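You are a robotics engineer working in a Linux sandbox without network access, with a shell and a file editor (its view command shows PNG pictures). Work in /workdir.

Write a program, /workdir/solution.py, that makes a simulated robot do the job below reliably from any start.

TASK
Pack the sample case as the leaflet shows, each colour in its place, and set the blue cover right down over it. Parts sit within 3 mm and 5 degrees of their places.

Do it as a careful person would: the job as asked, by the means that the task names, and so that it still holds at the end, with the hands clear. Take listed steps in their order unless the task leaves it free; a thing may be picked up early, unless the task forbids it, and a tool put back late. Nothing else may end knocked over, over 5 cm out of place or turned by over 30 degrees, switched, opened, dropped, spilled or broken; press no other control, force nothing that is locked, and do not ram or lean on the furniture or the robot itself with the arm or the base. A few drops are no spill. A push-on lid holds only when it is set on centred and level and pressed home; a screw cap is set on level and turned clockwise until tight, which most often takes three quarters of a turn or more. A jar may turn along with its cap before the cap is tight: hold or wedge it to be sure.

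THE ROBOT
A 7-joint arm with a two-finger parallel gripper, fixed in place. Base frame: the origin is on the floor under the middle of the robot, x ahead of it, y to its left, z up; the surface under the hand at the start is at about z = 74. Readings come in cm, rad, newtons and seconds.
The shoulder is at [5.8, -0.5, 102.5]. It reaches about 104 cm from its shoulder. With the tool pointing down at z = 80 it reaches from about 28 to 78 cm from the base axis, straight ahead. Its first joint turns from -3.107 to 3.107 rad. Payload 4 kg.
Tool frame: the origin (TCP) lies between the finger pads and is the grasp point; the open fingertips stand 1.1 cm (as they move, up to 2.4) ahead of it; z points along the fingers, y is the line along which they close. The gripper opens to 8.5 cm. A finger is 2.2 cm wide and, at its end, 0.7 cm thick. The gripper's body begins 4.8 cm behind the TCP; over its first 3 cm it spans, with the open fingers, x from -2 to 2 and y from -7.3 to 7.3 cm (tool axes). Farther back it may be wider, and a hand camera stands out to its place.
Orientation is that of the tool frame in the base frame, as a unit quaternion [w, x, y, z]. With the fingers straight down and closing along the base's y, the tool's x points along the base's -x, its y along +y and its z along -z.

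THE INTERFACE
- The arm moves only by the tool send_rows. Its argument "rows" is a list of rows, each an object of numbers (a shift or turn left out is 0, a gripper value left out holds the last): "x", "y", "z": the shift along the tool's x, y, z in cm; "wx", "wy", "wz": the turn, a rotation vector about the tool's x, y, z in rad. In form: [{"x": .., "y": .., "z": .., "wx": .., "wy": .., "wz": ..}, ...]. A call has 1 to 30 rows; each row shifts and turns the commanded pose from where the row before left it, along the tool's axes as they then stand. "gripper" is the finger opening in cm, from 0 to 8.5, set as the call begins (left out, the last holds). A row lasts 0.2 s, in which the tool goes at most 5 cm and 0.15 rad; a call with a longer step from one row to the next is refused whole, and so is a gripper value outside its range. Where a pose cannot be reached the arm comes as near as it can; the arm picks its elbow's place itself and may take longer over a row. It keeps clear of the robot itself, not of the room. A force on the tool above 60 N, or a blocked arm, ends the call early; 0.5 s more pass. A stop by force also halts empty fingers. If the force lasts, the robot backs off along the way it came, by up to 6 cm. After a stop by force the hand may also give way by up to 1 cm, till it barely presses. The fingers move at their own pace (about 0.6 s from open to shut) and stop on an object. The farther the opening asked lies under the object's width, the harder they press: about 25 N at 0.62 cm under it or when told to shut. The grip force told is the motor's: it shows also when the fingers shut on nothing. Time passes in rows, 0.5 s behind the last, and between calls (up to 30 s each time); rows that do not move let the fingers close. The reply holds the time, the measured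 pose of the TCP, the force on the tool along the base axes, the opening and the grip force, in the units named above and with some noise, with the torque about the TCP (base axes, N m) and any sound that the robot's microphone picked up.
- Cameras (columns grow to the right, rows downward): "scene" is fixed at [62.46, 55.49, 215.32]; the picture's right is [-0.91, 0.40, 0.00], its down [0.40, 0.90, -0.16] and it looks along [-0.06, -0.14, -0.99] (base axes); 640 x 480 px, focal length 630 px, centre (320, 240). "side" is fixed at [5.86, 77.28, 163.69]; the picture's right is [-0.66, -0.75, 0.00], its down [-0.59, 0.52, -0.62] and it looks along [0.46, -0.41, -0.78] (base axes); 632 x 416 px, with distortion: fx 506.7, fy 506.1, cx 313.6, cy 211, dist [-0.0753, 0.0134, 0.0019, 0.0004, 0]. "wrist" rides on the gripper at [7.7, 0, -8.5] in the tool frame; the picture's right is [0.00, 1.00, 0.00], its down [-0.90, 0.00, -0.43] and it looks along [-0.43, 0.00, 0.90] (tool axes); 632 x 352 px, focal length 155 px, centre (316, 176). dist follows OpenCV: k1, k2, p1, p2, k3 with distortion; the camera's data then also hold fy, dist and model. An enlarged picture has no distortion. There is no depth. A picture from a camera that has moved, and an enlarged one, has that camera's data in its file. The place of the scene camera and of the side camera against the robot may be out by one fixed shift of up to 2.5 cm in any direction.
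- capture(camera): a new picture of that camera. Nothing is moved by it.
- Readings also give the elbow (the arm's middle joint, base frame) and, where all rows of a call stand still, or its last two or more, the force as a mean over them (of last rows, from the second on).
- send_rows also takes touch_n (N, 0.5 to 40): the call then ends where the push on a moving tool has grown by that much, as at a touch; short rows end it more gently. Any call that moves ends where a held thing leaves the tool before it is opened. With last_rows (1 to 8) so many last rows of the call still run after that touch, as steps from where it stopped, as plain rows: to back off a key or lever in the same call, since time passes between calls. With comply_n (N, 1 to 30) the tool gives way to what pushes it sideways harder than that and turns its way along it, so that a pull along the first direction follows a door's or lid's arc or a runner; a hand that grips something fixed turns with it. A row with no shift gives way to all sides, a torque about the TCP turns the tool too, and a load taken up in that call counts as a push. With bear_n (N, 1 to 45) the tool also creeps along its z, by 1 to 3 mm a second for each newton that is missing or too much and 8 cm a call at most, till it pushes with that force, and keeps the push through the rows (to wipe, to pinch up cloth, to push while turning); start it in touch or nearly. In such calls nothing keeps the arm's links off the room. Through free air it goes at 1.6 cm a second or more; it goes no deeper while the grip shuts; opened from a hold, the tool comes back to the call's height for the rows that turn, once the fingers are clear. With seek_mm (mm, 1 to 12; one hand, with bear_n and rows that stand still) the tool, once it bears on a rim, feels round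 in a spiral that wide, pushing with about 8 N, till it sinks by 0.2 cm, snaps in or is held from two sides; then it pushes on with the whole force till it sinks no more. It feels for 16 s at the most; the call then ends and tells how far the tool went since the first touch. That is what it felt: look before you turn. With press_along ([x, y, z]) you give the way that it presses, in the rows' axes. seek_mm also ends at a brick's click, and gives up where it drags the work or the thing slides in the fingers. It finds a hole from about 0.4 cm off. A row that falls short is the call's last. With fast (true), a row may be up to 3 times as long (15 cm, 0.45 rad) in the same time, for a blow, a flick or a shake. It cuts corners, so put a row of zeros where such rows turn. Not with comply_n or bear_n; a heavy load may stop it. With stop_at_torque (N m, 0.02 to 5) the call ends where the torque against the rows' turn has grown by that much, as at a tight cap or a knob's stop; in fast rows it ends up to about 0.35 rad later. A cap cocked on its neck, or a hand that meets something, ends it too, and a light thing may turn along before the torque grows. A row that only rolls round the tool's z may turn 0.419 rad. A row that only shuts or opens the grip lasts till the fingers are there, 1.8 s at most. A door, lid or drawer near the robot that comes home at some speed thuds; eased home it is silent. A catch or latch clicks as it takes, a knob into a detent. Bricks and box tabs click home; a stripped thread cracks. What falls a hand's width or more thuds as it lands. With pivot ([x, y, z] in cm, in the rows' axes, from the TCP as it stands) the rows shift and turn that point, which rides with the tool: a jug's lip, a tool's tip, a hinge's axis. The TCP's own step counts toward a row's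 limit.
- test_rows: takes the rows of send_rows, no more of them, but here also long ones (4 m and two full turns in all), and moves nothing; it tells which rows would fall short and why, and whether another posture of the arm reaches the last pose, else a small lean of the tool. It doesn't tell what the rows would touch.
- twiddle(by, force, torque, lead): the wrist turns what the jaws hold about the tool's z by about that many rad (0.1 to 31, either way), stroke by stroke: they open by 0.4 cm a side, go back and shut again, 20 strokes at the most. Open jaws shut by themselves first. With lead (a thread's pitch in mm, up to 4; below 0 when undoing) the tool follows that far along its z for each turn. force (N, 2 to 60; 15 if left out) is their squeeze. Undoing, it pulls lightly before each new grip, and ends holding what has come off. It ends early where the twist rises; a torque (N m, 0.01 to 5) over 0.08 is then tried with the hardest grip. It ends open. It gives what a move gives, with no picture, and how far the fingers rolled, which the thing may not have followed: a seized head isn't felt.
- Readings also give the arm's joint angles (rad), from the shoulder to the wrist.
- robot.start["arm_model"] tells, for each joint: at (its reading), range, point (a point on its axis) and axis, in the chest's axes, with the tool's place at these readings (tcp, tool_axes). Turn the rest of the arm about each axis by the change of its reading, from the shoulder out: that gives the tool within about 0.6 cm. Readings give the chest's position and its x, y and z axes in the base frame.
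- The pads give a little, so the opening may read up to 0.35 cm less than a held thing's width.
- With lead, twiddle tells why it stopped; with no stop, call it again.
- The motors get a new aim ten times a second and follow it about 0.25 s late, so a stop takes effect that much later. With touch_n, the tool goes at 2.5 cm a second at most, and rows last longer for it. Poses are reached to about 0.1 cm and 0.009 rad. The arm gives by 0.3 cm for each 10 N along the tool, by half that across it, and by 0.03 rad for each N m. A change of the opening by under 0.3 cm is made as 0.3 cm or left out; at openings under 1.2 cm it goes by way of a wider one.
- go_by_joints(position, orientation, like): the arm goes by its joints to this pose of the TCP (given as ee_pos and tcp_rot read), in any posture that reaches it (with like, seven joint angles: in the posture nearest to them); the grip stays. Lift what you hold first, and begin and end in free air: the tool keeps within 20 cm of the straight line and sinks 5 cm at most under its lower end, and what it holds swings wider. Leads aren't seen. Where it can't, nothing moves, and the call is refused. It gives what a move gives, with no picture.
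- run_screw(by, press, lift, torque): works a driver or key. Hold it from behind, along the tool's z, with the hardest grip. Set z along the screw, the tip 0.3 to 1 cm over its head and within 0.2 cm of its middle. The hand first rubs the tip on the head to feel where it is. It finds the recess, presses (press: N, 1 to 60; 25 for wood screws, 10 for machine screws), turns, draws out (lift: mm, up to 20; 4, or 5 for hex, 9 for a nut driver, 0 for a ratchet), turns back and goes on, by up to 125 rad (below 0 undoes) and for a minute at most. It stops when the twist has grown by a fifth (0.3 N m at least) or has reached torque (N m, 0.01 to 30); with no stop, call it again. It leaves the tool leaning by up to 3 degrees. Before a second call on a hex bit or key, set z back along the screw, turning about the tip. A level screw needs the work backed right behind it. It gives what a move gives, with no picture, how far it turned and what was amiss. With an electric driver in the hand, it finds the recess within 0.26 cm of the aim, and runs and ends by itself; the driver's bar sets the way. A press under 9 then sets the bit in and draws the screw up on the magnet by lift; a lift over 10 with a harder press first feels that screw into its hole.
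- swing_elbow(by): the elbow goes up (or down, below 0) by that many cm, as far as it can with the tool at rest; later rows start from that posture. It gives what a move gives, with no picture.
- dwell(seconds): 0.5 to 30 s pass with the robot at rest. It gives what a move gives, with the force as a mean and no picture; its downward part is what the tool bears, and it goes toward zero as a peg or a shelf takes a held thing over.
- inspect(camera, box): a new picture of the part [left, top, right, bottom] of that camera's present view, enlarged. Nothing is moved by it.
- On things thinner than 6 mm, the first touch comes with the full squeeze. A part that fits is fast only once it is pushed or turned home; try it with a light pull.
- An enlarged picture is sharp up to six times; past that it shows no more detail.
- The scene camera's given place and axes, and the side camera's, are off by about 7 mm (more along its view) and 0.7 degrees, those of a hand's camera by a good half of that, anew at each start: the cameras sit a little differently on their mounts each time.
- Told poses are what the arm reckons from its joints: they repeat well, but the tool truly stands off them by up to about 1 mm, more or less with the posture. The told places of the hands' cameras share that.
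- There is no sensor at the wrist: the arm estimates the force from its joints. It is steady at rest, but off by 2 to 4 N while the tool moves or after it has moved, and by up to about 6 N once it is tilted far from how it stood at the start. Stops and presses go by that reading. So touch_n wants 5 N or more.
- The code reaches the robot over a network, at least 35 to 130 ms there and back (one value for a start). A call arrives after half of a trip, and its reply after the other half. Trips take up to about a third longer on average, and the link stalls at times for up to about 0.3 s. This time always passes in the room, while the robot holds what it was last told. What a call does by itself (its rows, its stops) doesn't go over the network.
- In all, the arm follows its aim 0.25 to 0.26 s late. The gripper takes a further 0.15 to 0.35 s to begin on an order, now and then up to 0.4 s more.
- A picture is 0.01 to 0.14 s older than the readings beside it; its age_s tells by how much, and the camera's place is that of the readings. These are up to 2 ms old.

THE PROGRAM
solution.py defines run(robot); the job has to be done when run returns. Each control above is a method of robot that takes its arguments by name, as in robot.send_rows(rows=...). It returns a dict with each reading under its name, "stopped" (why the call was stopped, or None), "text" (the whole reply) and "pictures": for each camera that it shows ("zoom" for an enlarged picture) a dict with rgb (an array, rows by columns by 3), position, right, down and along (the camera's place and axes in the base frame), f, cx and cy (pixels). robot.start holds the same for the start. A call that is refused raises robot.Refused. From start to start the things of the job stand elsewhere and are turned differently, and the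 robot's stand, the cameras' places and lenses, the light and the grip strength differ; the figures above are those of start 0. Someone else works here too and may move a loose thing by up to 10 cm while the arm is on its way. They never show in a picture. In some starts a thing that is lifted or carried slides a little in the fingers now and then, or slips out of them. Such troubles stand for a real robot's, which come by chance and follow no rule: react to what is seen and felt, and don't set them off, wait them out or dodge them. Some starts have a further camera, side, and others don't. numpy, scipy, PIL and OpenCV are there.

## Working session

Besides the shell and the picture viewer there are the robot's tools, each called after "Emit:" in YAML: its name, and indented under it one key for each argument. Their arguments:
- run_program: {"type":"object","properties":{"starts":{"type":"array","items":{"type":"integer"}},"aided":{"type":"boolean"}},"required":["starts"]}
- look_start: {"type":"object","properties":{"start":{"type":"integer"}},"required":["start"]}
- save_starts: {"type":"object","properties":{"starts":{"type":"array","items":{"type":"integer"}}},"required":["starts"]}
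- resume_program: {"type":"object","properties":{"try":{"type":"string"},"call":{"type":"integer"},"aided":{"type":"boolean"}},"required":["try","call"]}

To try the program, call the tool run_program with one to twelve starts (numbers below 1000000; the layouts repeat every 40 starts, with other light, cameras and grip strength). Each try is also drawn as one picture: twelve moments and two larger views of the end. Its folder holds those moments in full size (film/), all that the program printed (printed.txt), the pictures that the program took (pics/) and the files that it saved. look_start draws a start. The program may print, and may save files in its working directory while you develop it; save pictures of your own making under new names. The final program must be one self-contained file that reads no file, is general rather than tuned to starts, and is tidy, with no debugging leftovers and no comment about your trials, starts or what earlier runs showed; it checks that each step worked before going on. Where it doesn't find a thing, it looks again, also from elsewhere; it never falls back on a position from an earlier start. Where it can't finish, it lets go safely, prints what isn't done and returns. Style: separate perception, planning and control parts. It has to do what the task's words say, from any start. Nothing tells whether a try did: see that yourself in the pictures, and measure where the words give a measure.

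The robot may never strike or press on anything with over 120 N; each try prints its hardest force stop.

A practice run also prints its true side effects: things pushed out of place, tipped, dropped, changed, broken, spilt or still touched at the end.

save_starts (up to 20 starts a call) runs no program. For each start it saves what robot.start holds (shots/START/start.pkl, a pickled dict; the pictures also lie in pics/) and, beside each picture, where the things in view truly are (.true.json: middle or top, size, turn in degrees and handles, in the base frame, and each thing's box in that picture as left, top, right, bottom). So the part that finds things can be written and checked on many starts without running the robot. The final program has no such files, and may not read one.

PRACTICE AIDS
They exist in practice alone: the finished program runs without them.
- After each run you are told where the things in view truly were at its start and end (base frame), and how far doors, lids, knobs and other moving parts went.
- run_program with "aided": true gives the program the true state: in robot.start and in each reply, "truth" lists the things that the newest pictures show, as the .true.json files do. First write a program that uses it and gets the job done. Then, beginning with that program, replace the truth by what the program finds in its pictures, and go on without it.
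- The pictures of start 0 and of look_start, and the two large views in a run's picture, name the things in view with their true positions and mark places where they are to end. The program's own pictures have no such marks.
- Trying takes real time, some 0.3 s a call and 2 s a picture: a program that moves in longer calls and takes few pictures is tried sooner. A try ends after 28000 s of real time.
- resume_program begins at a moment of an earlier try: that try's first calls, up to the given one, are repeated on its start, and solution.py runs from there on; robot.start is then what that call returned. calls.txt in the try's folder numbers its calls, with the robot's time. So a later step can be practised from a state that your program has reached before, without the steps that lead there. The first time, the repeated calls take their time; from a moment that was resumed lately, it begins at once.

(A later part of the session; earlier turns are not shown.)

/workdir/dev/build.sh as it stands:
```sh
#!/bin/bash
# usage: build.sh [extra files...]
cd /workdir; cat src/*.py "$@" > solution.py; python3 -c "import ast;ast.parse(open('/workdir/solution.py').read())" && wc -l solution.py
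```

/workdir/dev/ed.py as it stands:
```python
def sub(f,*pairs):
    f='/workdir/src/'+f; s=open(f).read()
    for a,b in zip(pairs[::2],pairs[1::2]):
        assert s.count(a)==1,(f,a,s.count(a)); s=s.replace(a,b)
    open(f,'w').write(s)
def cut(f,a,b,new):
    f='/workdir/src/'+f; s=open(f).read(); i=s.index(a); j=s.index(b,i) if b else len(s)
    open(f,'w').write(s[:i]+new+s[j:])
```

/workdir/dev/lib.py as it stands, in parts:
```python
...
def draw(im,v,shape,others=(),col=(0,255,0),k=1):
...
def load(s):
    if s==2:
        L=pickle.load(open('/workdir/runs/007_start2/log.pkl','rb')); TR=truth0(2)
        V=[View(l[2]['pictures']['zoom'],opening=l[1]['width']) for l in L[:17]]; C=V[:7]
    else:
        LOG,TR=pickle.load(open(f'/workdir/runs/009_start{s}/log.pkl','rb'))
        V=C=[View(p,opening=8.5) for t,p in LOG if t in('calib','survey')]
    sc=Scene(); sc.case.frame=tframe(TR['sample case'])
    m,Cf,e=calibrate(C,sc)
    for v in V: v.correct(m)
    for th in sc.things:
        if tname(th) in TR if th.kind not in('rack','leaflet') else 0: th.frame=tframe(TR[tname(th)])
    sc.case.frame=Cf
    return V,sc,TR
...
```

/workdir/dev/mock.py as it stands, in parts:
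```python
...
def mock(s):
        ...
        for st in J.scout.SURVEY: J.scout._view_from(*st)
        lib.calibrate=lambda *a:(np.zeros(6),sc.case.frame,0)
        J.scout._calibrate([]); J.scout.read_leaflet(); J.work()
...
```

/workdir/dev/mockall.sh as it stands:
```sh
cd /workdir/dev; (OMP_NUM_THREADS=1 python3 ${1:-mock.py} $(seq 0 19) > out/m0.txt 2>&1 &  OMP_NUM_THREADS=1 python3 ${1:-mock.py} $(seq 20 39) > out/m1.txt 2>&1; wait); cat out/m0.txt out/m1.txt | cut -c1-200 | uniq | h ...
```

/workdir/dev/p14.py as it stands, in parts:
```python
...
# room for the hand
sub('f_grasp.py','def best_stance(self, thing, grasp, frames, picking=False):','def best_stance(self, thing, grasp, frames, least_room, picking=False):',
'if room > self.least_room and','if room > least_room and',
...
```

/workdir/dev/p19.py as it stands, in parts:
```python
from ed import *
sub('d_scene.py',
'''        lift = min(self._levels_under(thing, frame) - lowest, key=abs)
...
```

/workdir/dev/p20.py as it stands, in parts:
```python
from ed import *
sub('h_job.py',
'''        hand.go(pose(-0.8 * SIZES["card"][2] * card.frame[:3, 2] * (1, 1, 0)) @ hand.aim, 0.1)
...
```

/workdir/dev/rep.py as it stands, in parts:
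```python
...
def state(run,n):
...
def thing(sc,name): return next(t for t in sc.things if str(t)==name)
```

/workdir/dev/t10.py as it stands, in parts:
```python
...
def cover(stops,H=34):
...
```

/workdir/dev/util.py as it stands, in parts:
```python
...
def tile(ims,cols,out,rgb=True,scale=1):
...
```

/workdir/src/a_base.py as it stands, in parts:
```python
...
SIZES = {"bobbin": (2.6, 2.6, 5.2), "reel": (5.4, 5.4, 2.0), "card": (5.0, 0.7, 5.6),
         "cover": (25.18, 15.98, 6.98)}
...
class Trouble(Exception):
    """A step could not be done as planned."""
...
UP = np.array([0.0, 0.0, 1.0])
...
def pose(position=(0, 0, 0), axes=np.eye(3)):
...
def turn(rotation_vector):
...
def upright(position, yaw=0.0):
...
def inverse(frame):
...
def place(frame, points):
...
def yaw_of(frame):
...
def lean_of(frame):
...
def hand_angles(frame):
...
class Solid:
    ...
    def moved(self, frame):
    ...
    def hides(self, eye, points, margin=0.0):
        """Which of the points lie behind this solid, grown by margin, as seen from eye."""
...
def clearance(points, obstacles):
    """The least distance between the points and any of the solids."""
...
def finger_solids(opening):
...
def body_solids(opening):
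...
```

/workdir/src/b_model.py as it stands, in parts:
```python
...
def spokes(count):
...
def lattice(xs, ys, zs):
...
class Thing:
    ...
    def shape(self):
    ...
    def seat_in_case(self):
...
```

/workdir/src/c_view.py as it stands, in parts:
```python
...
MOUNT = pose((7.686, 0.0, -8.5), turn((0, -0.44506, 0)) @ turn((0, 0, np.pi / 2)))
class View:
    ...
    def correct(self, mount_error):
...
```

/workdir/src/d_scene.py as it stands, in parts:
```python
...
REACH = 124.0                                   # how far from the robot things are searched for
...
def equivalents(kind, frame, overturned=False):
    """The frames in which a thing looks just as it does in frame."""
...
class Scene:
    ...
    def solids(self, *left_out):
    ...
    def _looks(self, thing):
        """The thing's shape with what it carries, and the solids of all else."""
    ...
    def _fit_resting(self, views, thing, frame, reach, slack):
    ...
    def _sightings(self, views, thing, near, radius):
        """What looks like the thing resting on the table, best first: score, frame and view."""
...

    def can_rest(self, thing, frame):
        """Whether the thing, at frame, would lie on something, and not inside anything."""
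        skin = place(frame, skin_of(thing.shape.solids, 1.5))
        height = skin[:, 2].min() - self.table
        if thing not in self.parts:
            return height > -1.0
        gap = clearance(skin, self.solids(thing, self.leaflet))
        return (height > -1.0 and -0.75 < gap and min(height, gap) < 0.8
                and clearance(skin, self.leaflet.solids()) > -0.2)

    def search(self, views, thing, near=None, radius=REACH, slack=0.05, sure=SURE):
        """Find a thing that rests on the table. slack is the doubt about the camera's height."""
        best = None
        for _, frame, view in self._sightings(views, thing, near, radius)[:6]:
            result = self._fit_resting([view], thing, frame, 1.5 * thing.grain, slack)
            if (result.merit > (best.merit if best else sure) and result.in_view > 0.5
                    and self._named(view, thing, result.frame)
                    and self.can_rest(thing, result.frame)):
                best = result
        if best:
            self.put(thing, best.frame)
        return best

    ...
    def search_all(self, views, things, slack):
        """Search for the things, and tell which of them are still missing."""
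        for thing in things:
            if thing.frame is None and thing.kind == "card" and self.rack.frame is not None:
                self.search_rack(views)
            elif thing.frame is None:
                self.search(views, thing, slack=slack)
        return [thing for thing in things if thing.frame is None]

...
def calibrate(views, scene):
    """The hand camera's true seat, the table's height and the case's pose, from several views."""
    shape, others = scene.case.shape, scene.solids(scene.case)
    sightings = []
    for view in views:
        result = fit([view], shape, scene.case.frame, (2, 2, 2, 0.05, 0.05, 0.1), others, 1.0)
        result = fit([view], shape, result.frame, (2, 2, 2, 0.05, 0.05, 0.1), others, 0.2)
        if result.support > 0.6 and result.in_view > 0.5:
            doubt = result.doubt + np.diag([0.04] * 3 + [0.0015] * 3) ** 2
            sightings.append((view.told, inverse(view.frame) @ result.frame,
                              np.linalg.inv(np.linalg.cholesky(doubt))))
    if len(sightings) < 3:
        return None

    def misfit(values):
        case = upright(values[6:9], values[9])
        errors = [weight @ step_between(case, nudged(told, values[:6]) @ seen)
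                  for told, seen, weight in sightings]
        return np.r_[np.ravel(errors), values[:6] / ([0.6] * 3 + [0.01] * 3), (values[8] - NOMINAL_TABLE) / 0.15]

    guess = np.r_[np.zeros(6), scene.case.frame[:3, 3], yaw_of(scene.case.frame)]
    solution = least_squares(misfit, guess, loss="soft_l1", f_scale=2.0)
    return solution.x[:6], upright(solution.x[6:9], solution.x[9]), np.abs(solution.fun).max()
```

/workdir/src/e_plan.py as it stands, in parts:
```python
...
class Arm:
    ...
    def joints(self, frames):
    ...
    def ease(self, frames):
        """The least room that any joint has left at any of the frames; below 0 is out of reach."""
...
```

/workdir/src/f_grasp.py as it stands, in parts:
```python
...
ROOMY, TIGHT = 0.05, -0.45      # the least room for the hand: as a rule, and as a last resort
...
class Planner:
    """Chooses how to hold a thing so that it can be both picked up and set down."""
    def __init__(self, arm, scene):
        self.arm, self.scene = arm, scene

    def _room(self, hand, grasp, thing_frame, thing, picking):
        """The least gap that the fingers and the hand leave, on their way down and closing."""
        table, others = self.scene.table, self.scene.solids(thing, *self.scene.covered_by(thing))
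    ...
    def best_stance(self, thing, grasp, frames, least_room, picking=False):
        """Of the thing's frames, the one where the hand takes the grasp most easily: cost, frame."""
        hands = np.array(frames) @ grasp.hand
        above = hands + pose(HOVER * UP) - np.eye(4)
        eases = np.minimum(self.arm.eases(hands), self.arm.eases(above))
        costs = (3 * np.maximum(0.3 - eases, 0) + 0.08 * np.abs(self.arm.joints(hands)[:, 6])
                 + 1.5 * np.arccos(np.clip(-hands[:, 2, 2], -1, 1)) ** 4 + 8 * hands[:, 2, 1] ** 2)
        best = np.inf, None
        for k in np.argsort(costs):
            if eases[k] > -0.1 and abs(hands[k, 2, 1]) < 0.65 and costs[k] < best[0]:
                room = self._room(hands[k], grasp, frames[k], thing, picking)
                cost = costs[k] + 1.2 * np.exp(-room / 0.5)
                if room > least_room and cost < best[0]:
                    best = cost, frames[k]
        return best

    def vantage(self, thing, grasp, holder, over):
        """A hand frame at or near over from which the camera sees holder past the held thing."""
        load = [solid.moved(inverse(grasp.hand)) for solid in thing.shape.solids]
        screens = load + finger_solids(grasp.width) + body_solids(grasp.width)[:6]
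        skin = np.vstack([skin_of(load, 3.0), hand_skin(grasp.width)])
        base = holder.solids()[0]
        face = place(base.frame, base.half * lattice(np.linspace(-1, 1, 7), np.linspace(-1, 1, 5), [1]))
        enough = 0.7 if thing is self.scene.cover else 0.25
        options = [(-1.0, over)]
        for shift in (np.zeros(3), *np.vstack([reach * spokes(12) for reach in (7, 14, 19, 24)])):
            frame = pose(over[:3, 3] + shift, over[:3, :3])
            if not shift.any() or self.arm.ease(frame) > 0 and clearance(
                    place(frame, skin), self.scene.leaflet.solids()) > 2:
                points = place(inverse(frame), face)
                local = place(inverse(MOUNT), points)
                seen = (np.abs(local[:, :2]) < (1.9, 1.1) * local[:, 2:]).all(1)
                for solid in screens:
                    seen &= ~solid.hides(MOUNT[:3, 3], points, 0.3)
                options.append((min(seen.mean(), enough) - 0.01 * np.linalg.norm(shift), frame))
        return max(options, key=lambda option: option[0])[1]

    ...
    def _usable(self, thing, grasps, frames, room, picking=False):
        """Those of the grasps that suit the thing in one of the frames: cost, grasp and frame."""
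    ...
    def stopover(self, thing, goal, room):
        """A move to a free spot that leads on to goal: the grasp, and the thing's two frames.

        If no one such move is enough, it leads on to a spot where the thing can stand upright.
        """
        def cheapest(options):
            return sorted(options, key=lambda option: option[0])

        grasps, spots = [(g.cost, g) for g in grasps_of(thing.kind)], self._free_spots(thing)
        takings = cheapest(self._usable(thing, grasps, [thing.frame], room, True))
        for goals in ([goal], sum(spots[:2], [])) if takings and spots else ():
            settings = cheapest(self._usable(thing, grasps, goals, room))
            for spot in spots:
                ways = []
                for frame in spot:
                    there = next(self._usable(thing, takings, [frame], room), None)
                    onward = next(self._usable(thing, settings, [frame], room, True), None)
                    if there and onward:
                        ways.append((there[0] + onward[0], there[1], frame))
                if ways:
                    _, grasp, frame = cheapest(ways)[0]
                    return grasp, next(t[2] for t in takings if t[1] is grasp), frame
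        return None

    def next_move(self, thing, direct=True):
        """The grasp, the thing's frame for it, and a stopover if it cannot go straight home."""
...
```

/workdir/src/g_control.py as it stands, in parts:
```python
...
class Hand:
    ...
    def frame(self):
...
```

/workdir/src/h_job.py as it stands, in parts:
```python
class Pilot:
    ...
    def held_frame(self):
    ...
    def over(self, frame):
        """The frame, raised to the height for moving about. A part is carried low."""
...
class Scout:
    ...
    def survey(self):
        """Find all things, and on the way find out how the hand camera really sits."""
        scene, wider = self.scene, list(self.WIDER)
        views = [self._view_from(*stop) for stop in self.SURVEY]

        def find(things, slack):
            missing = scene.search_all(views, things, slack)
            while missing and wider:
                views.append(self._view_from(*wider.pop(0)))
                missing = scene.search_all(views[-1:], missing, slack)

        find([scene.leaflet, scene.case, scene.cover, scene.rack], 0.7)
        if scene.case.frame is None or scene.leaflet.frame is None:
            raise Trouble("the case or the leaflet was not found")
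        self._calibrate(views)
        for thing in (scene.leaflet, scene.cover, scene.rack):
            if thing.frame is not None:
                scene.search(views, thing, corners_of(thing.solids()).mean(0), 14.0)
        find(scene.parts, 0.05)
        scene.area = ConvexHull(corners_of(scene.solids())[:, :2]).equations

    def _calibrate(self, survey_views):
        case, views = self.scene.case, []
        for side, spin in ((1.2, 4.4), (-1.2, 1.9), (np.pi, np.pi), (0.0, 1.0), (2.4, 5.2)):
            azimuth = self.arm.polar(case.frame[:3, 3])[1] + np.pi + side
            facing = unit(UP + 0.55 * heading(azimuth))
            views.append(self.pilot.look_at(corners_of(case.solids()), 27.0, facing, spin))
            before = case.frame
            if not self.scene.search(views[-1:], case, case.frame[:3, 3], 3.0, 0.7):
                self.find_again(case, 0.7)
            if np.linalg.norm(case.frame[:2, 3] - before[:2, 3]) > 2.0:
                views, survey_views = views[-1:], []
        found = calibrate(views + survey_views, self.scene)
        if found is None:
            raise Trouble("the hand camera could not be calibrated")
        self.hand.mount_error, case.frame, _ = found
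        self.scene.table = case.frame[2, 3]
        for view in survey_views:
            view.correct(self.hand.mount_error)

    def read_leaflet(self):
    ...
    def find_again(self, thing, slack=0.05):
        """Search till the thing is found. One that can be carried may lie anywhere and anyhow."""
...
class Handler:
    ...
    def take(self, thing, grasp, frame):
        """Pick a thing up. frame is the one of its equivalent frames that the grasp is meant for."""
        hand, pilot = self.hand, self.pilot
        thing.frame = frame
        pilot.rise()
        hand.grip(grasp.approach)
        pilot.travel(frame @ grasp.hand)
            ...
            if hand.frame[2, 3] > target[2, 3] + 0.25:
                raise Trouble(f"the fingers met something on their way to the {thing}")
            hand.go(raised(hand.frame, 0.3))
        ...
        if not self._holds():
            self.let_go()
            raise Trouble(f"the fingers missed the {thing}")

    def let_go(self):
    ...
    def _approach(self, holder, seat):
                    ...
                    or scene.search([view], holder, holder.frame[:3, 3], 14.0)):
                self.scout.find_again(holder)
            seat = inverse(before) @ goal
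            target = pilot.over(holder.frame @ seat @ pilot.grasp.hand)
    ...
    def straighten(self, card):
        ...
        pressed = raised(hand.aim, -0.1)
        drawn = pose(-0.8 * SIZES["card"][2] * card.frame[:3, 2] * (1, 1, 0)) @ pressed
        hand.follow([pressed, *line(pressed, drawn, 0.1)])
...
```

View /workdir/dev/out/a.png

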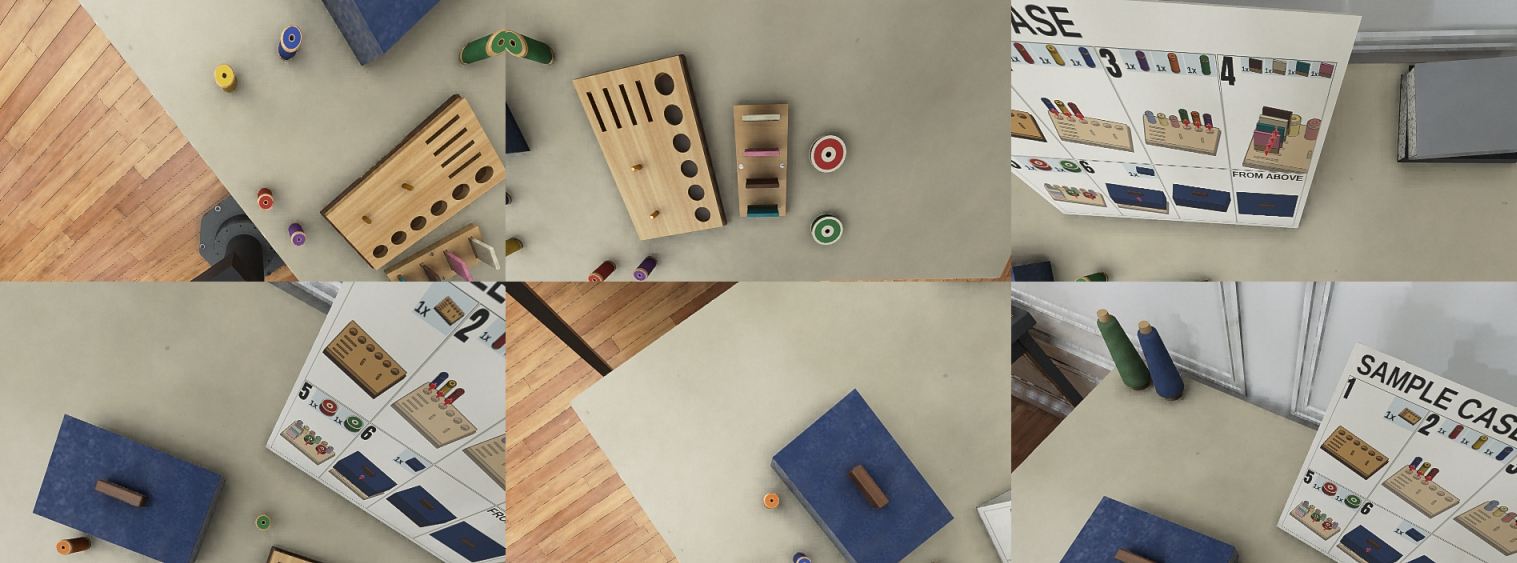

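```bash
cd /workdir/dev && cat > t41.py <<'E'
from rep import *
J,sc,view,P=state('021_start95',5); sc.table=74.0
V=[view(n) for n in range(5)]
print(sc.case.frame[:3,3])
for score,F,v in sc._sightings(V,sc.rack,None,REACH)[:14]:
    r=sc._fit_resting([v],sc.rack,F,.9,.7)
    print(round(score,2),V.index(v),F[:3,3].round(1),round(np.degrees(yaw_of(F))),'->',r.frame[:3,3].round(1),f'{r.support:.2f} {r.in_view:.2f} {r.colour:.2f} {r.merit:.2f}',sc.can_rest(sc.rack,r.frame))
r=sc._fit_resting([V[1]],sc.rack,upright((48.5,-1.5,74)),.9,.7); print(r.frame[:3,3].round(1),f'{r.support:.2f} {r.in_view:.2f} {r.colour:.2f} {r.merit:.2f}')
print([f[:3,3] for k,c,f,*_ in P[13]['things'] if k=='rack'])
E
python3 t41.py; cd ..; grep -h "search rack" runs/02[01]*/trace.txt | awk '{print $3,$4,$6,$8}' | paste -sd'|'
```

```text
[49.431 14.981 73.251]
0.38 1 [48.8 -1.6 74. ] 0 -> [48.5 -1.4 73.2] 1.00 1.00 0.88 0.94 False
0.33 1 [48.8 -1.6 74. ] 174 -> [48.5 -1.4 73.2] 1.00 1.00 0.89 0.94 False
0.26 0 [48.2 -0.4 74. ] 0 -> [48.6 -1.7 72.9] 0.91 0.65 0.95 0.89 False
0.23 0 [48.2 -0.4 74. ] 174 -> [48.6 -1.7 72.9] 0.91 0.65 0.95 0.88 False
0.17 4 [26.6 97.4 74. ] 105 -> [26.7 97.3 74.3] 0.45 0.77 0.54 0.33 True
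0.16 4 [26.6 98.6 74. ] 105 -> [26.3 98.7 73.9] 0.43 0.73 0.54 0.32 True
0.15 2 [83.6 -2.2 74. ] 163 -> [83.6 -2.2 74. ] 0.00 0.00 0.00 0.00 True
0.15 2 [86.6 -7.6 74. ] 75 -> [86.6 -7.6 74. ] 0.00 0.00 0.00 0.00 True
0.14 3 [95.6 25.4 74. ] 75 -> [95.6 25.4 74. ] 0.00 0.00 0.00 0.00 True
0.13 3 [96.2 19.4 74. ] 81 -> [96.2 19.4 74. ] 0.00 0.00 0.00 0.00 True
0.13 0 [21.2 42.8 74. ] 93 -> [21.3 42.6 72.9] 0.41 1.00 0.53 0.29 False
0.11 3 [95.  12.2 74. ] 99 -> [95.  12.2 74. ] 0.00 0.00 0.00 0.00 True
0.11 0 [ 9.2 32.  74. ] 99 -> [ 9.2 32.2 73.6] 0.50 0.88 0.49 0.35 True
0.11 3 [93.8  8.  74. ] 70 -> [93.8  8.  74. ] 0.00 0.00 0.00 0.00 True
[48.5 -1.4 73.2] 1.00 1.00 0.88 0.94
[array([13.239, 98.409, 73.87 ])]
sup 0.97 1.00 0.88|sup 0.90 1.00 0.88|FAIL 0.2s  |FAIL 0.3s  |sup 0.65 1.00 0.69|FAIL 0.2s  |sup 0.48 1.00 0.70|FAIL 0.2s  |sup 0.49 1.00 0.71|FAIL 0.2s  |sup 0.48 1.00 0.71|sup 0.91 0.88 0.90|sup 0.92 0.88 0.91|sup 0.91 0.71 0.83|sup 0.90 0.71 0.83|sup 0.90 0.71 0.86|sup 0.91 0.71 0.87|sup 0.90 0.55 0.86|sup 0.86 0.76 0.91|sup 0.88 0.76 0.91|sup 0.92 1.00 0.81|sup 0.88 1.00 0.82|sup 0.92 0.90 0.94|sup 0.87 0.91 0.93|sup 0.95 1.00 0.70|sup 0.90 1.00 0.71|sup 0.89 0.82 0.91|sup 0.86 0.82 0.91|sup 0.88 0.99 0.90|sup 0.91 0.58 0.88|sup 0.91 0.69 0.93|sup 0.92 0.69 0.93|sup 0.94 1.00 0.87|sup 0.91 1.00 0.87|sup 0.94 0.71 0.85|sup 0.92 0.67 0.84|FAIL 3.3s  |FAIL 1.1s  |sup 0.55 0.73 0.54|FAIL 0.6s  
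```

```bash
cd /workdir && grep -n "" runs/021_start259/trace.txt | sed -n '445,560p' | grep -v ':    #' | cut -c1-165 | head -62; for r in 021_start54 021_start342 021_start177; do echo $r; grep -n -E "STRAIGHTEN|seated (brown|pink|cream|teal) card" runs/$r/trace.txt | awk '/STRAIGHTEN/{print prev[$2]; print; c[$2]=1; next} {prev[$3]=$0; if(c[$3]){print; c[$3]=0}}' | uniq | cut -c1-150; done; grep -A6 STRAIGHTEN runs/021_start54/trace.txt | cut -c1-170 | head -14
```

```text
448:INSERT case
451:  picture 64 zoom 1.2
452:  in_hand cover sup 0.99 view 0.84 col 0.91 [-0.009 -0.021 -0.001  0.001  0.001  0.001] truth-err [-0.066 -0.006  0.017] tilt 0 0.1s
453:  confirm case FAIL sup 0.76 view 0.06 col 0.00  truth-err [ 0.001 -0.062  0.103] tilt 0
454:  search case FAIL  2.8s
455:FIND_AGAIN case
457:  picture 65 zoom 2.1
458:  search case FAIL  2.8s
461:  picture 66 zoom 2.0
462:  search case FAIL  3.3s
464:  picture 67 zoom 2.1
465:  search case FAIL  5.9s
467:  picture 68 zoom 2.0
468:  search case FAIL  0.0s
470:  picture 69 zoom 2.0
471:  search case FAIL  0.0s
473:  picture 70 zoom 2.0
474:  search case FAIL  0.0s
476:  picture 71 zoom 2.0
477:  search case FAIL  3.1s
479:  picture 72 zoom 2.0
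480:  search case FAIL  3.9s
482:  picture 73 zoom 2.0
483:  search case FAIL  3.0s
485:  picture 74 zoom 2.0
486:  search case FAIL  5.0s
488:  picture 75 zoom 2.0
489:  search case FAIL  4.1s
491:  picture 76 zoom 2.0
492:  search case FAIL  0.0s
494:  picture 77 zoom 2.0
495:  search case FAIL  0.0s
497:  picture 78 zoom 2.0
498:  search case FAIL  0.0s
500:  picture 79 zoom 2.0
501:  search case FAIL  0.0s
503:  picture 80 zoom 2.0
504:  search case FAIL  3.8s
506:  picture 81 zoom 2.0
507:  search case FAIL  3.8s
508:TROUBLE the case was not found
509:FREE_HAND
510:SET_DOWN
513:  picture 82 zoom 1.2
514:  in_hand cover sup 0.99 view 0.84 col 0.90 [ 0.005  0.012  0.002  0.001  0.    -0.   ] truth-err [-0.084 -0.056  0.073] tilt 0 0.1s
517:LET_GO
520:FIND_AGAIN case
522:  picture 83 zoom 2.1
523:  search case sup 0.82 view 0.96 col 0.86 truth-err [-0.023 -0.042  0.069] tilt 0 3.8s
524:FIND_AGAIN cover
526:  picture 84 zoom 2.1
528:  picture 85 zoom 1.9
530:  picture 86 zoom 1.9
532:  picture 87 zoom 1.9
533:  fallen cover sup 0.99 view 1.00 col 1.00 truth-err [ 0.004 -0.041 -0.026] tilt 0 lean 0.00 3.2s
534:CHECK_BULKY
536:  picture 88 zoom 1.7
537:  confirm cover  sup 1.00 view 1.00 col 1.00 [ 0.017 -0.006 -0.016 -0.     0.    -0.   ] truth-err [ 0.02  -0.033 -0.042] tilt 0
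539:  picture 89 zoom 2.0
540:  confirm case  sup 0.84 view 1.00 col 0.88 [-0.02  -0.002 -0.    -0.    -0.    -0.   ] truth-err [-0.022 -0.021  0.069] tilt 0
541:CHECK_PACKED
543:  picture 90 zoom 2.2
021_start54
483:  seated brown card True sup 0.62 view 0.67 col 0.91 [-0.026 -0.03  -0.064 -0.074 -0.004 -0.014] truth-err [-0.054 -0.073  0.024] tilt 4
488:STRAIGHTEN brown card
509:  seated brown card True sup 0.49 view 0.75 col 0.86 [ 0.002 -0.039 -0.02  -0.077 -0.    -0.013] truth-err [ 0.033 -0.038  0.097] tilt 5
514:STRAIGHTEN brown card
535:  seated brown card True sup 0.58 view 0.68 col 0.91 [-0.008 -0.06  -0.023 -0.078 -0.002 -0.016] truth-err [ 0.036 -0.038  0.073] tilt 5
540:STRAIGHTEN brown card
561:  seated brown card True sup 0.55 view 0.76 col 0.99 [-0.024 -0.088 -0.052 -0.005 -0.002  0.008] truth-err [-0.061 -0.08   0.032] tilt 0
021_start342
427:  seated brown card True sup 0.62 view 0.78 col 0.62 [ 0.083 -0.043  0.02  -0.072  0.006 -0.012] truth-err [-0.    -0.053 -0.028] tilt 5
432:STRAIGHTEN brown card
429:  seated cream card True sup 0.56 view 0.76 col 0.81 [ 0.08  -0.019  0.062 -0.07   0.002  0.001] truth-err [0.049 0.013 0.017] tilt 5
439:STRAIGHTEN cream card
460:  seated brown card True sup 0.29 view 0.78 col 0.62 [ 0.079 -0.076  0.082  0.003  0.005 -0.009] truth-err [ 0.035 -0.01   0.056] tilt 0
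462:  seated cream card True sup 0.75 view 0.78 col 0.96 [ 0.059  0.09   0.085  0.044  0.005 -0.004] truth-err [0.113 0.041 0.06 ] tilt 0
021_start177
478:  seated brown card True sup 0.73 view 0.77 col 0.82 [ 0.074 -0.067  0.018 -0.083  0.002 -0.009] truth-err [-0.072  0.088 -0.004] tilt 5
483:STRAIGHTEN brown card
504:  seated brown card True sup 0.60 view 0.77 col 0.96 [ 0.051 -0.068 -0.055 -0.001  0.004 -0.01 ] truth-err [-0.056  0.108 -0.059] tilt 0
STRAIGHTEN brown card
    #353 t542.3 rows 1 {'gripper': 0.0} at [48.62 25.68 98.96] err [-0.014 -0.018  0.001 -0.    -0.002  0.001] F [ 0.1  2.4 -0.7] w 0.0 
    #355 t547.3 rows 22  at [42.78 15.34 85.58] err [ 0.043 -0.002 -0.025  0.005 -0.002  0.002] F [-0.6  0.8  2.1] w 0.0 
    #356 t548.7 rows 4 {'touch_n': 10} at [42.77 15.33 83.68] err [ 0.033 -0.012 -0.029 -0.001  0.004  0.002] F [ 0.4  1.2 -0.2] w 0.0 
    #357 t551.2 rows 11 {'touch_n': 6} at [42.81 15.33 83.18] err [ 0.073 -0.012  0.571 -0.001  0.004  0.002] F [-0.2  0.3  0.6] w 0.0 stopped in row 10: the force on the
    #358 t552.7 rows 5  at [43.07 15.29 83.17] err [-0.004 -0.027  0.089 -0.001  0.004  0.005] F [-2.  -0.9  3. ] w 0.0 
    #359 t554.3 rows 5  at [43.04 15.33 85.64] err [-0.032  0.024  0.034  0.001  0.004  0.003] F [ 0.5 -0.4  0.7] w 0.0 
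--
STRAIGHTEN brown card
    #366 t565.2 rows 1 {'gripper': 0.0} at [48.59 25.64 98.88] err [ 0.001  0.03  -0.007  0.    -0.    -0.002] F [0.7 2.5 0.1] w 0.0 
    #368 t570.2 rows 22  at [42.75 15.37 85.56] err [ 0.028 -0.021 -0.046 -0.001 -0.003 -0.001] F [1.4 1.6 1. ] w 0.0 
    #369 t571.6 rows 4 {'touch_n': 10} at [42.68 15.35 83.79] err [-0.042 -0.041  0.007 -0.001 -0.003  0.001] F [-1.5  0.5 -0.3] w 0.0 
    #370 t574.1 rows 12 {'touch_n': 6} at [42.79 15.39 83.21] err [ 0.068 -0.001  0.527 -0.001 -0.003  0.001] F [0.1 1.9 1.6] w 0.0 stopped in row 10: the force on the to
    #371 t575.7 rows 5  at [43.05 15.34 83.21] err [-0.004 -0.002  0.101  0.    -0.004  0.001] F [-0.5  2.4  2. ] w 0.0 
```

```bash
cd /workdir/dev && sed -n 436,453p ../runs/021_start259/trace.txt | cut -c1-150; cat > t42.py <<'E'
from rep import *
J,sc,view,P=state('021_start259',64); v=view(64); im=img(v); sh,oth=sc._looks(sc.case)
sc.cover.frame=J.pilot.held_frame(); sh,oth=sc._looks(sc.case)
draw(im,v,sh.moved(sc.case.frame),[*oth,*v.screens]); tile([im],1,'out/a.png',scale=1.3)
E
python3 t42.py; cd ..; for r in runs/019* runs/02*; do grep -A1 "in_hand cover" $r/trace.txt | grep "confirm case" | head -1 | awk '{printf "%s/%s/%s ",$4,$6,$8}'; done
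```

```text
PLAN cover cost 1.66 (array([90, 20, 0])) [0.   0.   8.45] w7.0 0.1s
TAKE cover
    #307 t519.2 rows 1 {'gripper': 8.5} at [36.21  7.41 94.98] err [ 0.015  0.002 -0.034 -0.002 -0.002 -0.001] F [ 1.5 -1.2 -0.3] w 8.52 
    #309 t521.4 rows 7  at [ 36.22   7.37 108.07] err [ 0.025 -0.038  0.025 -0.001 -0.002 -0.002] F [ 1.5 -0.4 -0.9] w 8.52 
    swing True [ 48.142  45.515 108.056] [0.724, 0.546, 0.014, 1.065, -0.229, 1.258, -2.438]
    #311 t532.9 rows 14  at [57.73 55.81 84.69] err [ 0.06   0.003 -0.055  0.001 -0.001 -0.001] F [ 1.4 -2.1  1.3] w 8.52 
  picture 63 zoom 1.0
  confirm cover  sup 0.98 view 0.93 col 0.92 [-0.022 -0.022 -0.04  -0.    -0.    -0.001] truth-err [-0.088 -0.074 -0.062] tilt 0
    #313 t533.9 rows 1  at [57.65 55.72 84.59] err [ 0.009 -0.065 -0.043 -0.002 -0.    -0.001] F [ 0.4 -1.7  0.5] w 8.52 
    #314 t534.9 rows 2 {'touch_n': 12} at [57.72 55.79 85.32] err [ 0.079  0.005 -0.004 -0.002 -0.    -0.001] F [ 1.  -1.2 -1.1] w 8.52 
    #315 t536.9 rows 7 {'touch_n': 10} at [57.6  55.84 83.21] err [-0.041  0.055 -0.127 -0.002 -0.    -0.001] F [ 1.1 -0.3  1.8] w 8.52 
    #316 t538.7 rows 1 {'gripper': 0.0} at [57.63 55.79 83.32] err [ 0.005 -0.017  0.034  0.001  0.001  0.001] F [0.9 1.2 0.5] w 7.0 
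INSERT case
    #318 t541.3 rows 9  at [57.64 55.74 91.9 ] err [ 0.015 -0.067 -0.027 -0.003  0.003  0.001] F [ 2.2  0.7 -2.4] w 7.0 
    #319 t545.3 rows 17  at [48.86 15.94 91.7 ] err [ 0.003 -0.073 -0.267 -0.001  0.001 -0.001] F [ 0.7 -0.4 -0.5] w 7.0 
  picture 64 zoom 1.2
  in_hand cover sup 0.99 view 0.84 col 0.91 [-0.009 -0.021 -0.001  0.001  0.001  0.001] truth-err [-0.066 -0.006  0.017] tilt 0 0.1s
  confirm case FAIL sup 0.76 view 0.06 col 0.00  truth-err [ 0.001 -0.062  0.103] tilt 0
0.80/0.92/0.71 0.82/0.89/0.83 0.71/0.44/0.66 0.87/0.68/0.73 0.76/0.91/0.73 0.84/0.97/0.88 0.85/0.87/0.78 0.85/0.83/0.84 0.89/0.68/0.68 0.87/0.94/0.85 0.86/0.68/0.46 0.80/0.88/0.71 0.86/0.91/0.73 sup/view/col 0.85/0.91/0.84 0.85/0.75/0.74 0.79/0.90/0.72 
```

View /workdir/dev/out/a.png

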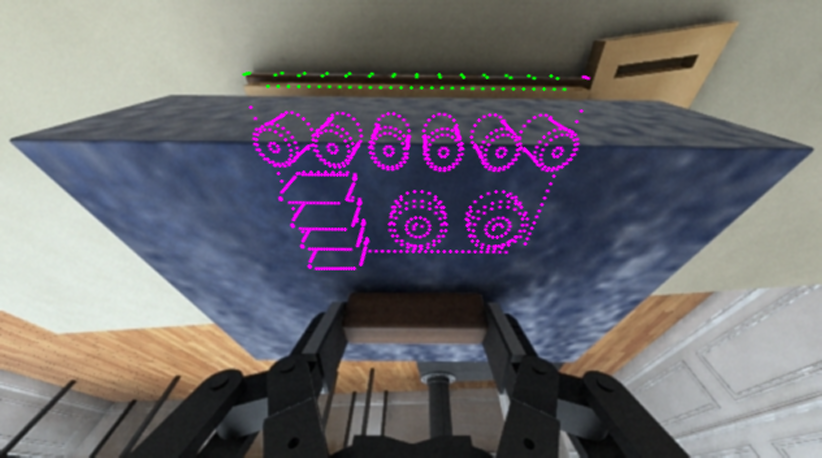

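```bash
cd /workdir/dev && cat > p21.py <<'E'
from ed import *
sub('d_scene.py',
'''    def can_rest(self, thing, frame):''','''    def can_rest(self, thing, frame, slack=0.0):''',
'''            return height > -1.0
''','''            return height > -1.0 - 3 * slack
''',
'''                    and self.can_rest(thing, result.frame)):
                best = result
        if best:''','''                    and self.can_rest(thing, result.frame, slack)):
                best = result
        if best:''',
'''                self.search(views, thing, slack=slack)
''','''                self.search(views, thing, slack=slack, sure=0.5)
''',
'''    return solution.x[:6], upright(solution.x[6:9], solution.x[9]), np.abs(solution.fun).max()''',
'''    return solution.x[:6], upright(solution.x[6:9], solution.x[9])''')
sub('h_job.py',
'''        self._calibrate(views)
        for thing in''','''        self._calibrate(views)
        for view in views:
            view.correct(self.hand.mount_error)
        for thing in''',
'''        find(scene.parts, 0.05)
''','''        find([scene.cover, scene.rack, *scene.parts], 0.05)
''',
'''        self.hand.mount_error, case.frame, _ = found
        self.scene.table = case.frame[2, 3]
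        for view in survey_views:
            view.correct(self.hand.mount_error)
''','''        self.hand.mount_error, case.frame = found
        self.scene.table = case.frame[2, 3]
''',
'''                raise Trouble(f"the fingers met something''','''                self.planner.failed.append(target)
                raise Trouble(f"the fingers met something''',
'''            self.let_go()
            raise Trouble(f"the fingers missed''','''            self.planner.failed.append(target)
            self.let_go()
            raise Trouble(f"the fingers missed''',
'''                self.scout.find_again(holder)
            seat =''','''                holder.lost = True
                if thing is scene.cover:
                    raise Trouble("the case is not to be seen past the cover")
                self.scout.find_again(holder)
            seat =''',
'''pose(-0.8 * SIZES["card"][2]''','''pose(-1.2 * SIZES["card"][2]''')
sub('f_grasp.py',
'''        self.arm, self.scene = arm, scene

    def _room''','''        self.arm, self.scene = arm, scene
        self.failed = []                        # hand frames in which a thing could not be taken

    def _room''',
'''        best = np.inf, None
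        for k in np.argsort(costs):''','''        for failed in self.failed if picking else ():
            costs += 3 * ((np.linalg.norm(hands[:, :3, 3] - failed[:3, 3], axis=1) < 1.5)
                          & (np.abs(hands[:, :3, 1] @ failed[:3, 1]) > 0.85))
        best = np.inf, None
        for k in np.argsort(costs):''',
'''        for shift in (np.zeros(3), *np.vstack([reach * spokes(12) for reach in (7, 14, 19, 24)])):
            frame = pose(over[:3, 3] + shift, over[:3, :3])
            if not shift.any() or self.arm.ease(frame) > 0 and clearance(''',
'''        shifts = np.vstack([np.zeros(3), *(reach * spokes(12) for reach in (7, 14, 19, 24))])
        for spin, shift in product((0.0, -0.8, 0.8, -1.6, 1.6), shifts):
            frame = pose(over[:3, 3] + shift, turn(spin * UP) @ over[:3, :3])
            detour = 0.01 * np.linalg.norm(shift) + 0.2 * abs(spin)
            if not detour or self.arm.ease(frame) > 0 and clearance(''',
'''min(seen.mean(), enough) - 0.01 * np.linalg.norm(shift), frame))''','''min(seen.mean(), enough) - detour, frame))''',
'''        If no one such move is enough, it leads on to a spot where the thing can stand upright.
''','''        If that is too much for a thing that has fallen over, it leads on to standing it up.
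''',
'''        for goals in ([goal], sum(spots[:2], [])) if takings and spots else ():
            settings = cheapest(self._usable(thing, grasps, goals, room))
''','''        fallen = abs(thing.frame[2, 2]) < 0.95
        for goals in [[goal], sum(spots[:2], [])][:1 + fallen] if takings and spots else ():
            settings = cheapest(self._usable(thing, grasps, goals, room))
            if not settings:
                break
''')
E
python3 p21.py; sed -i 's/lambda \*a:(np.zeros(6),sc.case.frame,0)/lambda *a:(np.zeros(6),sc.case.frame)/' mock.py; sed -i 's/m,Cf,e=calibrate/m,Cf=calibrate/' lib.py
cat > t43.py <<'E'
from rep import *
J,sc,view,P=state('021_start77',43)
for n in range(36,48):
    J,sc,view,P=state('021_start77',n); c=thing(sc,'cream card'); b=thing(sc,'brown card')
    if b.packed and not J.pilot.held: break
m=J.planner.next_move(c); print(n,lean_of(b.frame),m[0].cost,m[0].width,np.degrees(hand_angles(m[0].hand)),m[2])
J,sc,view,P=state('021_start259',64); t0=time.time(); F=J.planner.vantage(sc.cover,J.pilot.grasp,sc.case,J.hand.aim); print(F[:3,3],J.hand.aim[:3,3],hand_angles(F),hand_angles(J.hand.aim),time.time()-t0)
E
python3 t43.py
```

```text
42 0.0015743622530946333 0.3535533905932738 0.7 [  0. -20.   0.] None
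[48.864 15.962 91.804] [48.864 15.962 91.804] (np.float64(3.018610850783352), np.float64(0.3512573806527448), np.float64(0.0014054467672308668)) (np.float64(3.018610850783352), np.float64(0.3512573806527448), np.float64(0.0014054467672308668)) 0.16216182708740234
```

```bash
cd /workdir/dev && cat > t43.py <<'E'
from rep import *
J,sc,view,P=state('021_start259',64); arm=J.hand.arm; over=J.hand.aim; grasp=J.pilot.grasp; thing=sc.cover; holder=sc.case
load = [solid.moved(inverse(grasp.hand)) for solid in thing.shape.solids]
screens = load + finger_solids(grasp.width) + body_solids(grasp.width)[:6]
base = holder.solids()[0]
face = place(base.frame, base.half * lattice(np.linspace(-1, 1, 7), np.linspace(-1, 1, 5), [1]))
print(arm.joints(over),arm.ease(over))
R=[]
for lift,spin, shift in product((0,8,16),(0.0, -0.8, 0.8, -1.6, 1.6), np.vstack([np.zeros(3), *(reach * spokes(12) for reach in (7, 14, 19, 24))])):
    frame = pose(over[:3, 3] + shift+lift*UP, turn(spin * UP) @ over[:3, :3])
    points = place(inverse(frame), face); local = place(inverse(MOUNT), points)
    seen = (np.abs(local[:, :2]) < (1.9, 1.1) * local[:, 2:]).all(1)
    for solid in screens: seen &= ~solid.hides(MOUNT[:3, 3], points, 0.3)
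    R.append((lift,round(seen.mean(),2),spin,shift.round(),round(arm.ease(frame),2)))
for l in (0,8,16):
  for r in sorted([r for r in R if r[0]==l],key=lambda r:-r[1]+.01*np.linalg.norm(r[3])+.2*abs(r[2]))[:4]: print(r)
print(R[0])
E
python3 t43.py 2>&1 | sed 's/np.float64//g'
```

```text
[[ 0.268  0.701  0.     1.322 -0.131  1.446 -0.353]] 0.5039955562064573
(0, (0.2), 0.0, array([0., 0., 0.]), (0.5))
(0, (0.2), 0.0, array([-5.,  5.,  0.]), (0.58))
(0, (0.2), 0.0, array([-5., -5.,  0.]), (0.61))
(0, (0.2), 0.0, array([-2.,  7.,  0.]), (0.51))
(8, (0.4), 0.0, array([-2.,  7.,  0.]), (0.3))
(8, (0.4), 0.0, array([-7.,  2.,  0.]), (0.41))
(8, (0.4), 0.0, array([-7., -2.,  0.]), (0.41))
(8, (0.4), 0.0, array([-10.,  10.,   0.]), (0.43))
(16, (0.4), 0.0, array([-5.,  5.,  0.]), (0.14))
(16, (0.4), 0.0, array([-2.,  7.,  0.]), (0.07))
(16, (0.4), 0.0, array([-7.,  2.,  0.]), (0.18))
(16, (0.4), 0.0, array([-7., -2.,  0.]), (0.18))
(0, (0.2), 0.0, array([0., 0., 0.]), (0.5))
```

```bash
cd /workdir/dev && cat > p22.py <<'E'
from ed import *
sub('f_grasp.py',
'''        for spin, shift in product((0.0, -0.8, 0.8, -1.6, 1.6), shifts):
            frame = pose(over[:3, 3] + shift, turn(spin * UP) @ over[:3, :3])
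            detour = 0.01 * np.linalg.norm(shift) + 0.2 * abs(spin)
''','''        for lift, shift in product((0, 4, 8), shifts):
            frame = pose(over[:3, 3] + shift + lift * UP, over[:3, :3])
            detour = 0.01 * np.linalg.norm(shift) + 0.025 * lift
''',
'''        face = place(base.frame, base.half * lattice(np.linspace(-1, 1, 7), np.linspace(-1, 1, 5), [1]))
''','''        ticks = np.linspace(-0.9, 0.9, 9)
        face = place(base.frame, base.half * lattice(ticks, ticks, [1]))
''')
E
python3 p22.py; cat > t44.py <<'E'
from mock import *
out=[]
for s in range(40):
    J=mock(s); sc=J.scene; th=sc.cover; pl=J.planner
    for p in sc.parts: p.frame=sc.case.frame@p.seat_in_case(); p.packed=True
    g,F,st=pl.next_move(th); goal=sc.case.frame@th.seat_in_case(); J.pilot.held,J.pilot.grasp=th,g; J.hand.op=g.width
    _,G=pl.best_stance(th,g,equivalents('cover',goal),TIGHT)
    if G is None: continue
    over=J.pilot.over(G@g.hand); V=Planner.vantage(pl,th,g,sc.case,over)
    load=[x.moved(inverse(g.hand)) for x in th.shape.solids]; b=sc.case.solids()[0]; t=np.linspace(-.9,.9,9); pts=place(inverse(V),place(b.frame,b.half*lattice(t,t,[1]))); l=place(inverse(MOUNT),pts)
    seen=(np.abs(l[:,:2])<(1.9,1.1)*l[:,2:]).all(1)
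    for x in load: seen&=~x.hides(MOUNT[:3,3],pts,.3)
    d=V[:3,3]-over[:3,3]; out.append(f'{s}:t{np.degrees(hand_angles(g.hand)[1]):.0f} d{np.hypot(*d[:2]):.0f} h{d[2]:.0f} {seen.mean():.2f}')
print(' | '.join(out))
E
python3 t44.py
```

```text
0:t-25 d24 h0 0.78 | 1:t-50 d24 h0 0.67 | 2:t-35 d24 h0 0.89 | 3:t-50 d24 h0 0.89 | 4:t-30 d24 h0 0.89 | 5:t-30 d19 h0 0.78 | 6:t-35 d24 h0 0.89 | 7:t-15 d24 h0 0.89 | 8:t-25 d24 h0 0.89 | 9:t-20 d19 h0 0.78 | 11:t-55 d24 h0 0.78 | 12:t-15 d24 h0 0.89 | 13:t-40 d24 h0 0.89 | 14:t-40 d19 h0 0.67 | 15:t15 d24 h0 0.67 | 16:t-35 d19 h0 0.67 | 17:t-20 d19 h0 0.78 | 18:t-35 d24 h0 0.89 | 19:t20 d7 h0 0.33 | 20:t-60 d24 h0 0.56 | 21:t-35 d24 h0 0.89 | 22:t-25 d19 h0 0.78 | 23:t-15 d19 h0 0.89 | 24:t-25 d24 h0 0.78 | 25:t-45 d24 h0 0.78 | 26:t-55 d24 h0 0.78 | 27:t-60 d24 h0 0.56 | 28:t-50 d24 h0 0.78 | 29:t-30 d24 h0 0.78 | 30:t-40 d24 h0 0.89 | 31:t-0 d24 h0 0.78 | 32:t-15 d24 h0 0.89 | 33:t-20 d19 h0 0.78 | 34:t-45 d24 h0 0.78 | 35:t-40 d24 h0 0.78 | 36:t-20 d19 h0 0.56 | 37:t-50 d24 h0 0.89 | 38:t-40 d24 h0 0.78 | 39:t-55 d24 h0 0.33
```

```bash
cd /workdir/dev && bash mockall.sh | awk '$3!=0 || /v[0-9]|close|ease|LONG|FAIL/' ; cd ..; dev/build.sh dev/trace.py
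```

```text
3 1238 0 [ 4.9  7.1  7.8 10.2] swing:_view_from:<module>5 v7b-20 14s
5 1345 0 [ 6.   7.4  8.  10.2] swing:_view_from:<module>1 v7b-10 17s
26 1220 0 [ 6.   7.4  7.8 10.2] swing:_view_from:<module>2 v7b-20 13s
28 1358 0 [ 3.6  6.   7.4 10.2] swing:_view_from:<module>3 v7b-20 14s
34 1161 0 [ 4.9  7.4  7.4 10.2] swing:_view_from:<module>1 v7b-20 13s
2412 solution.py
```

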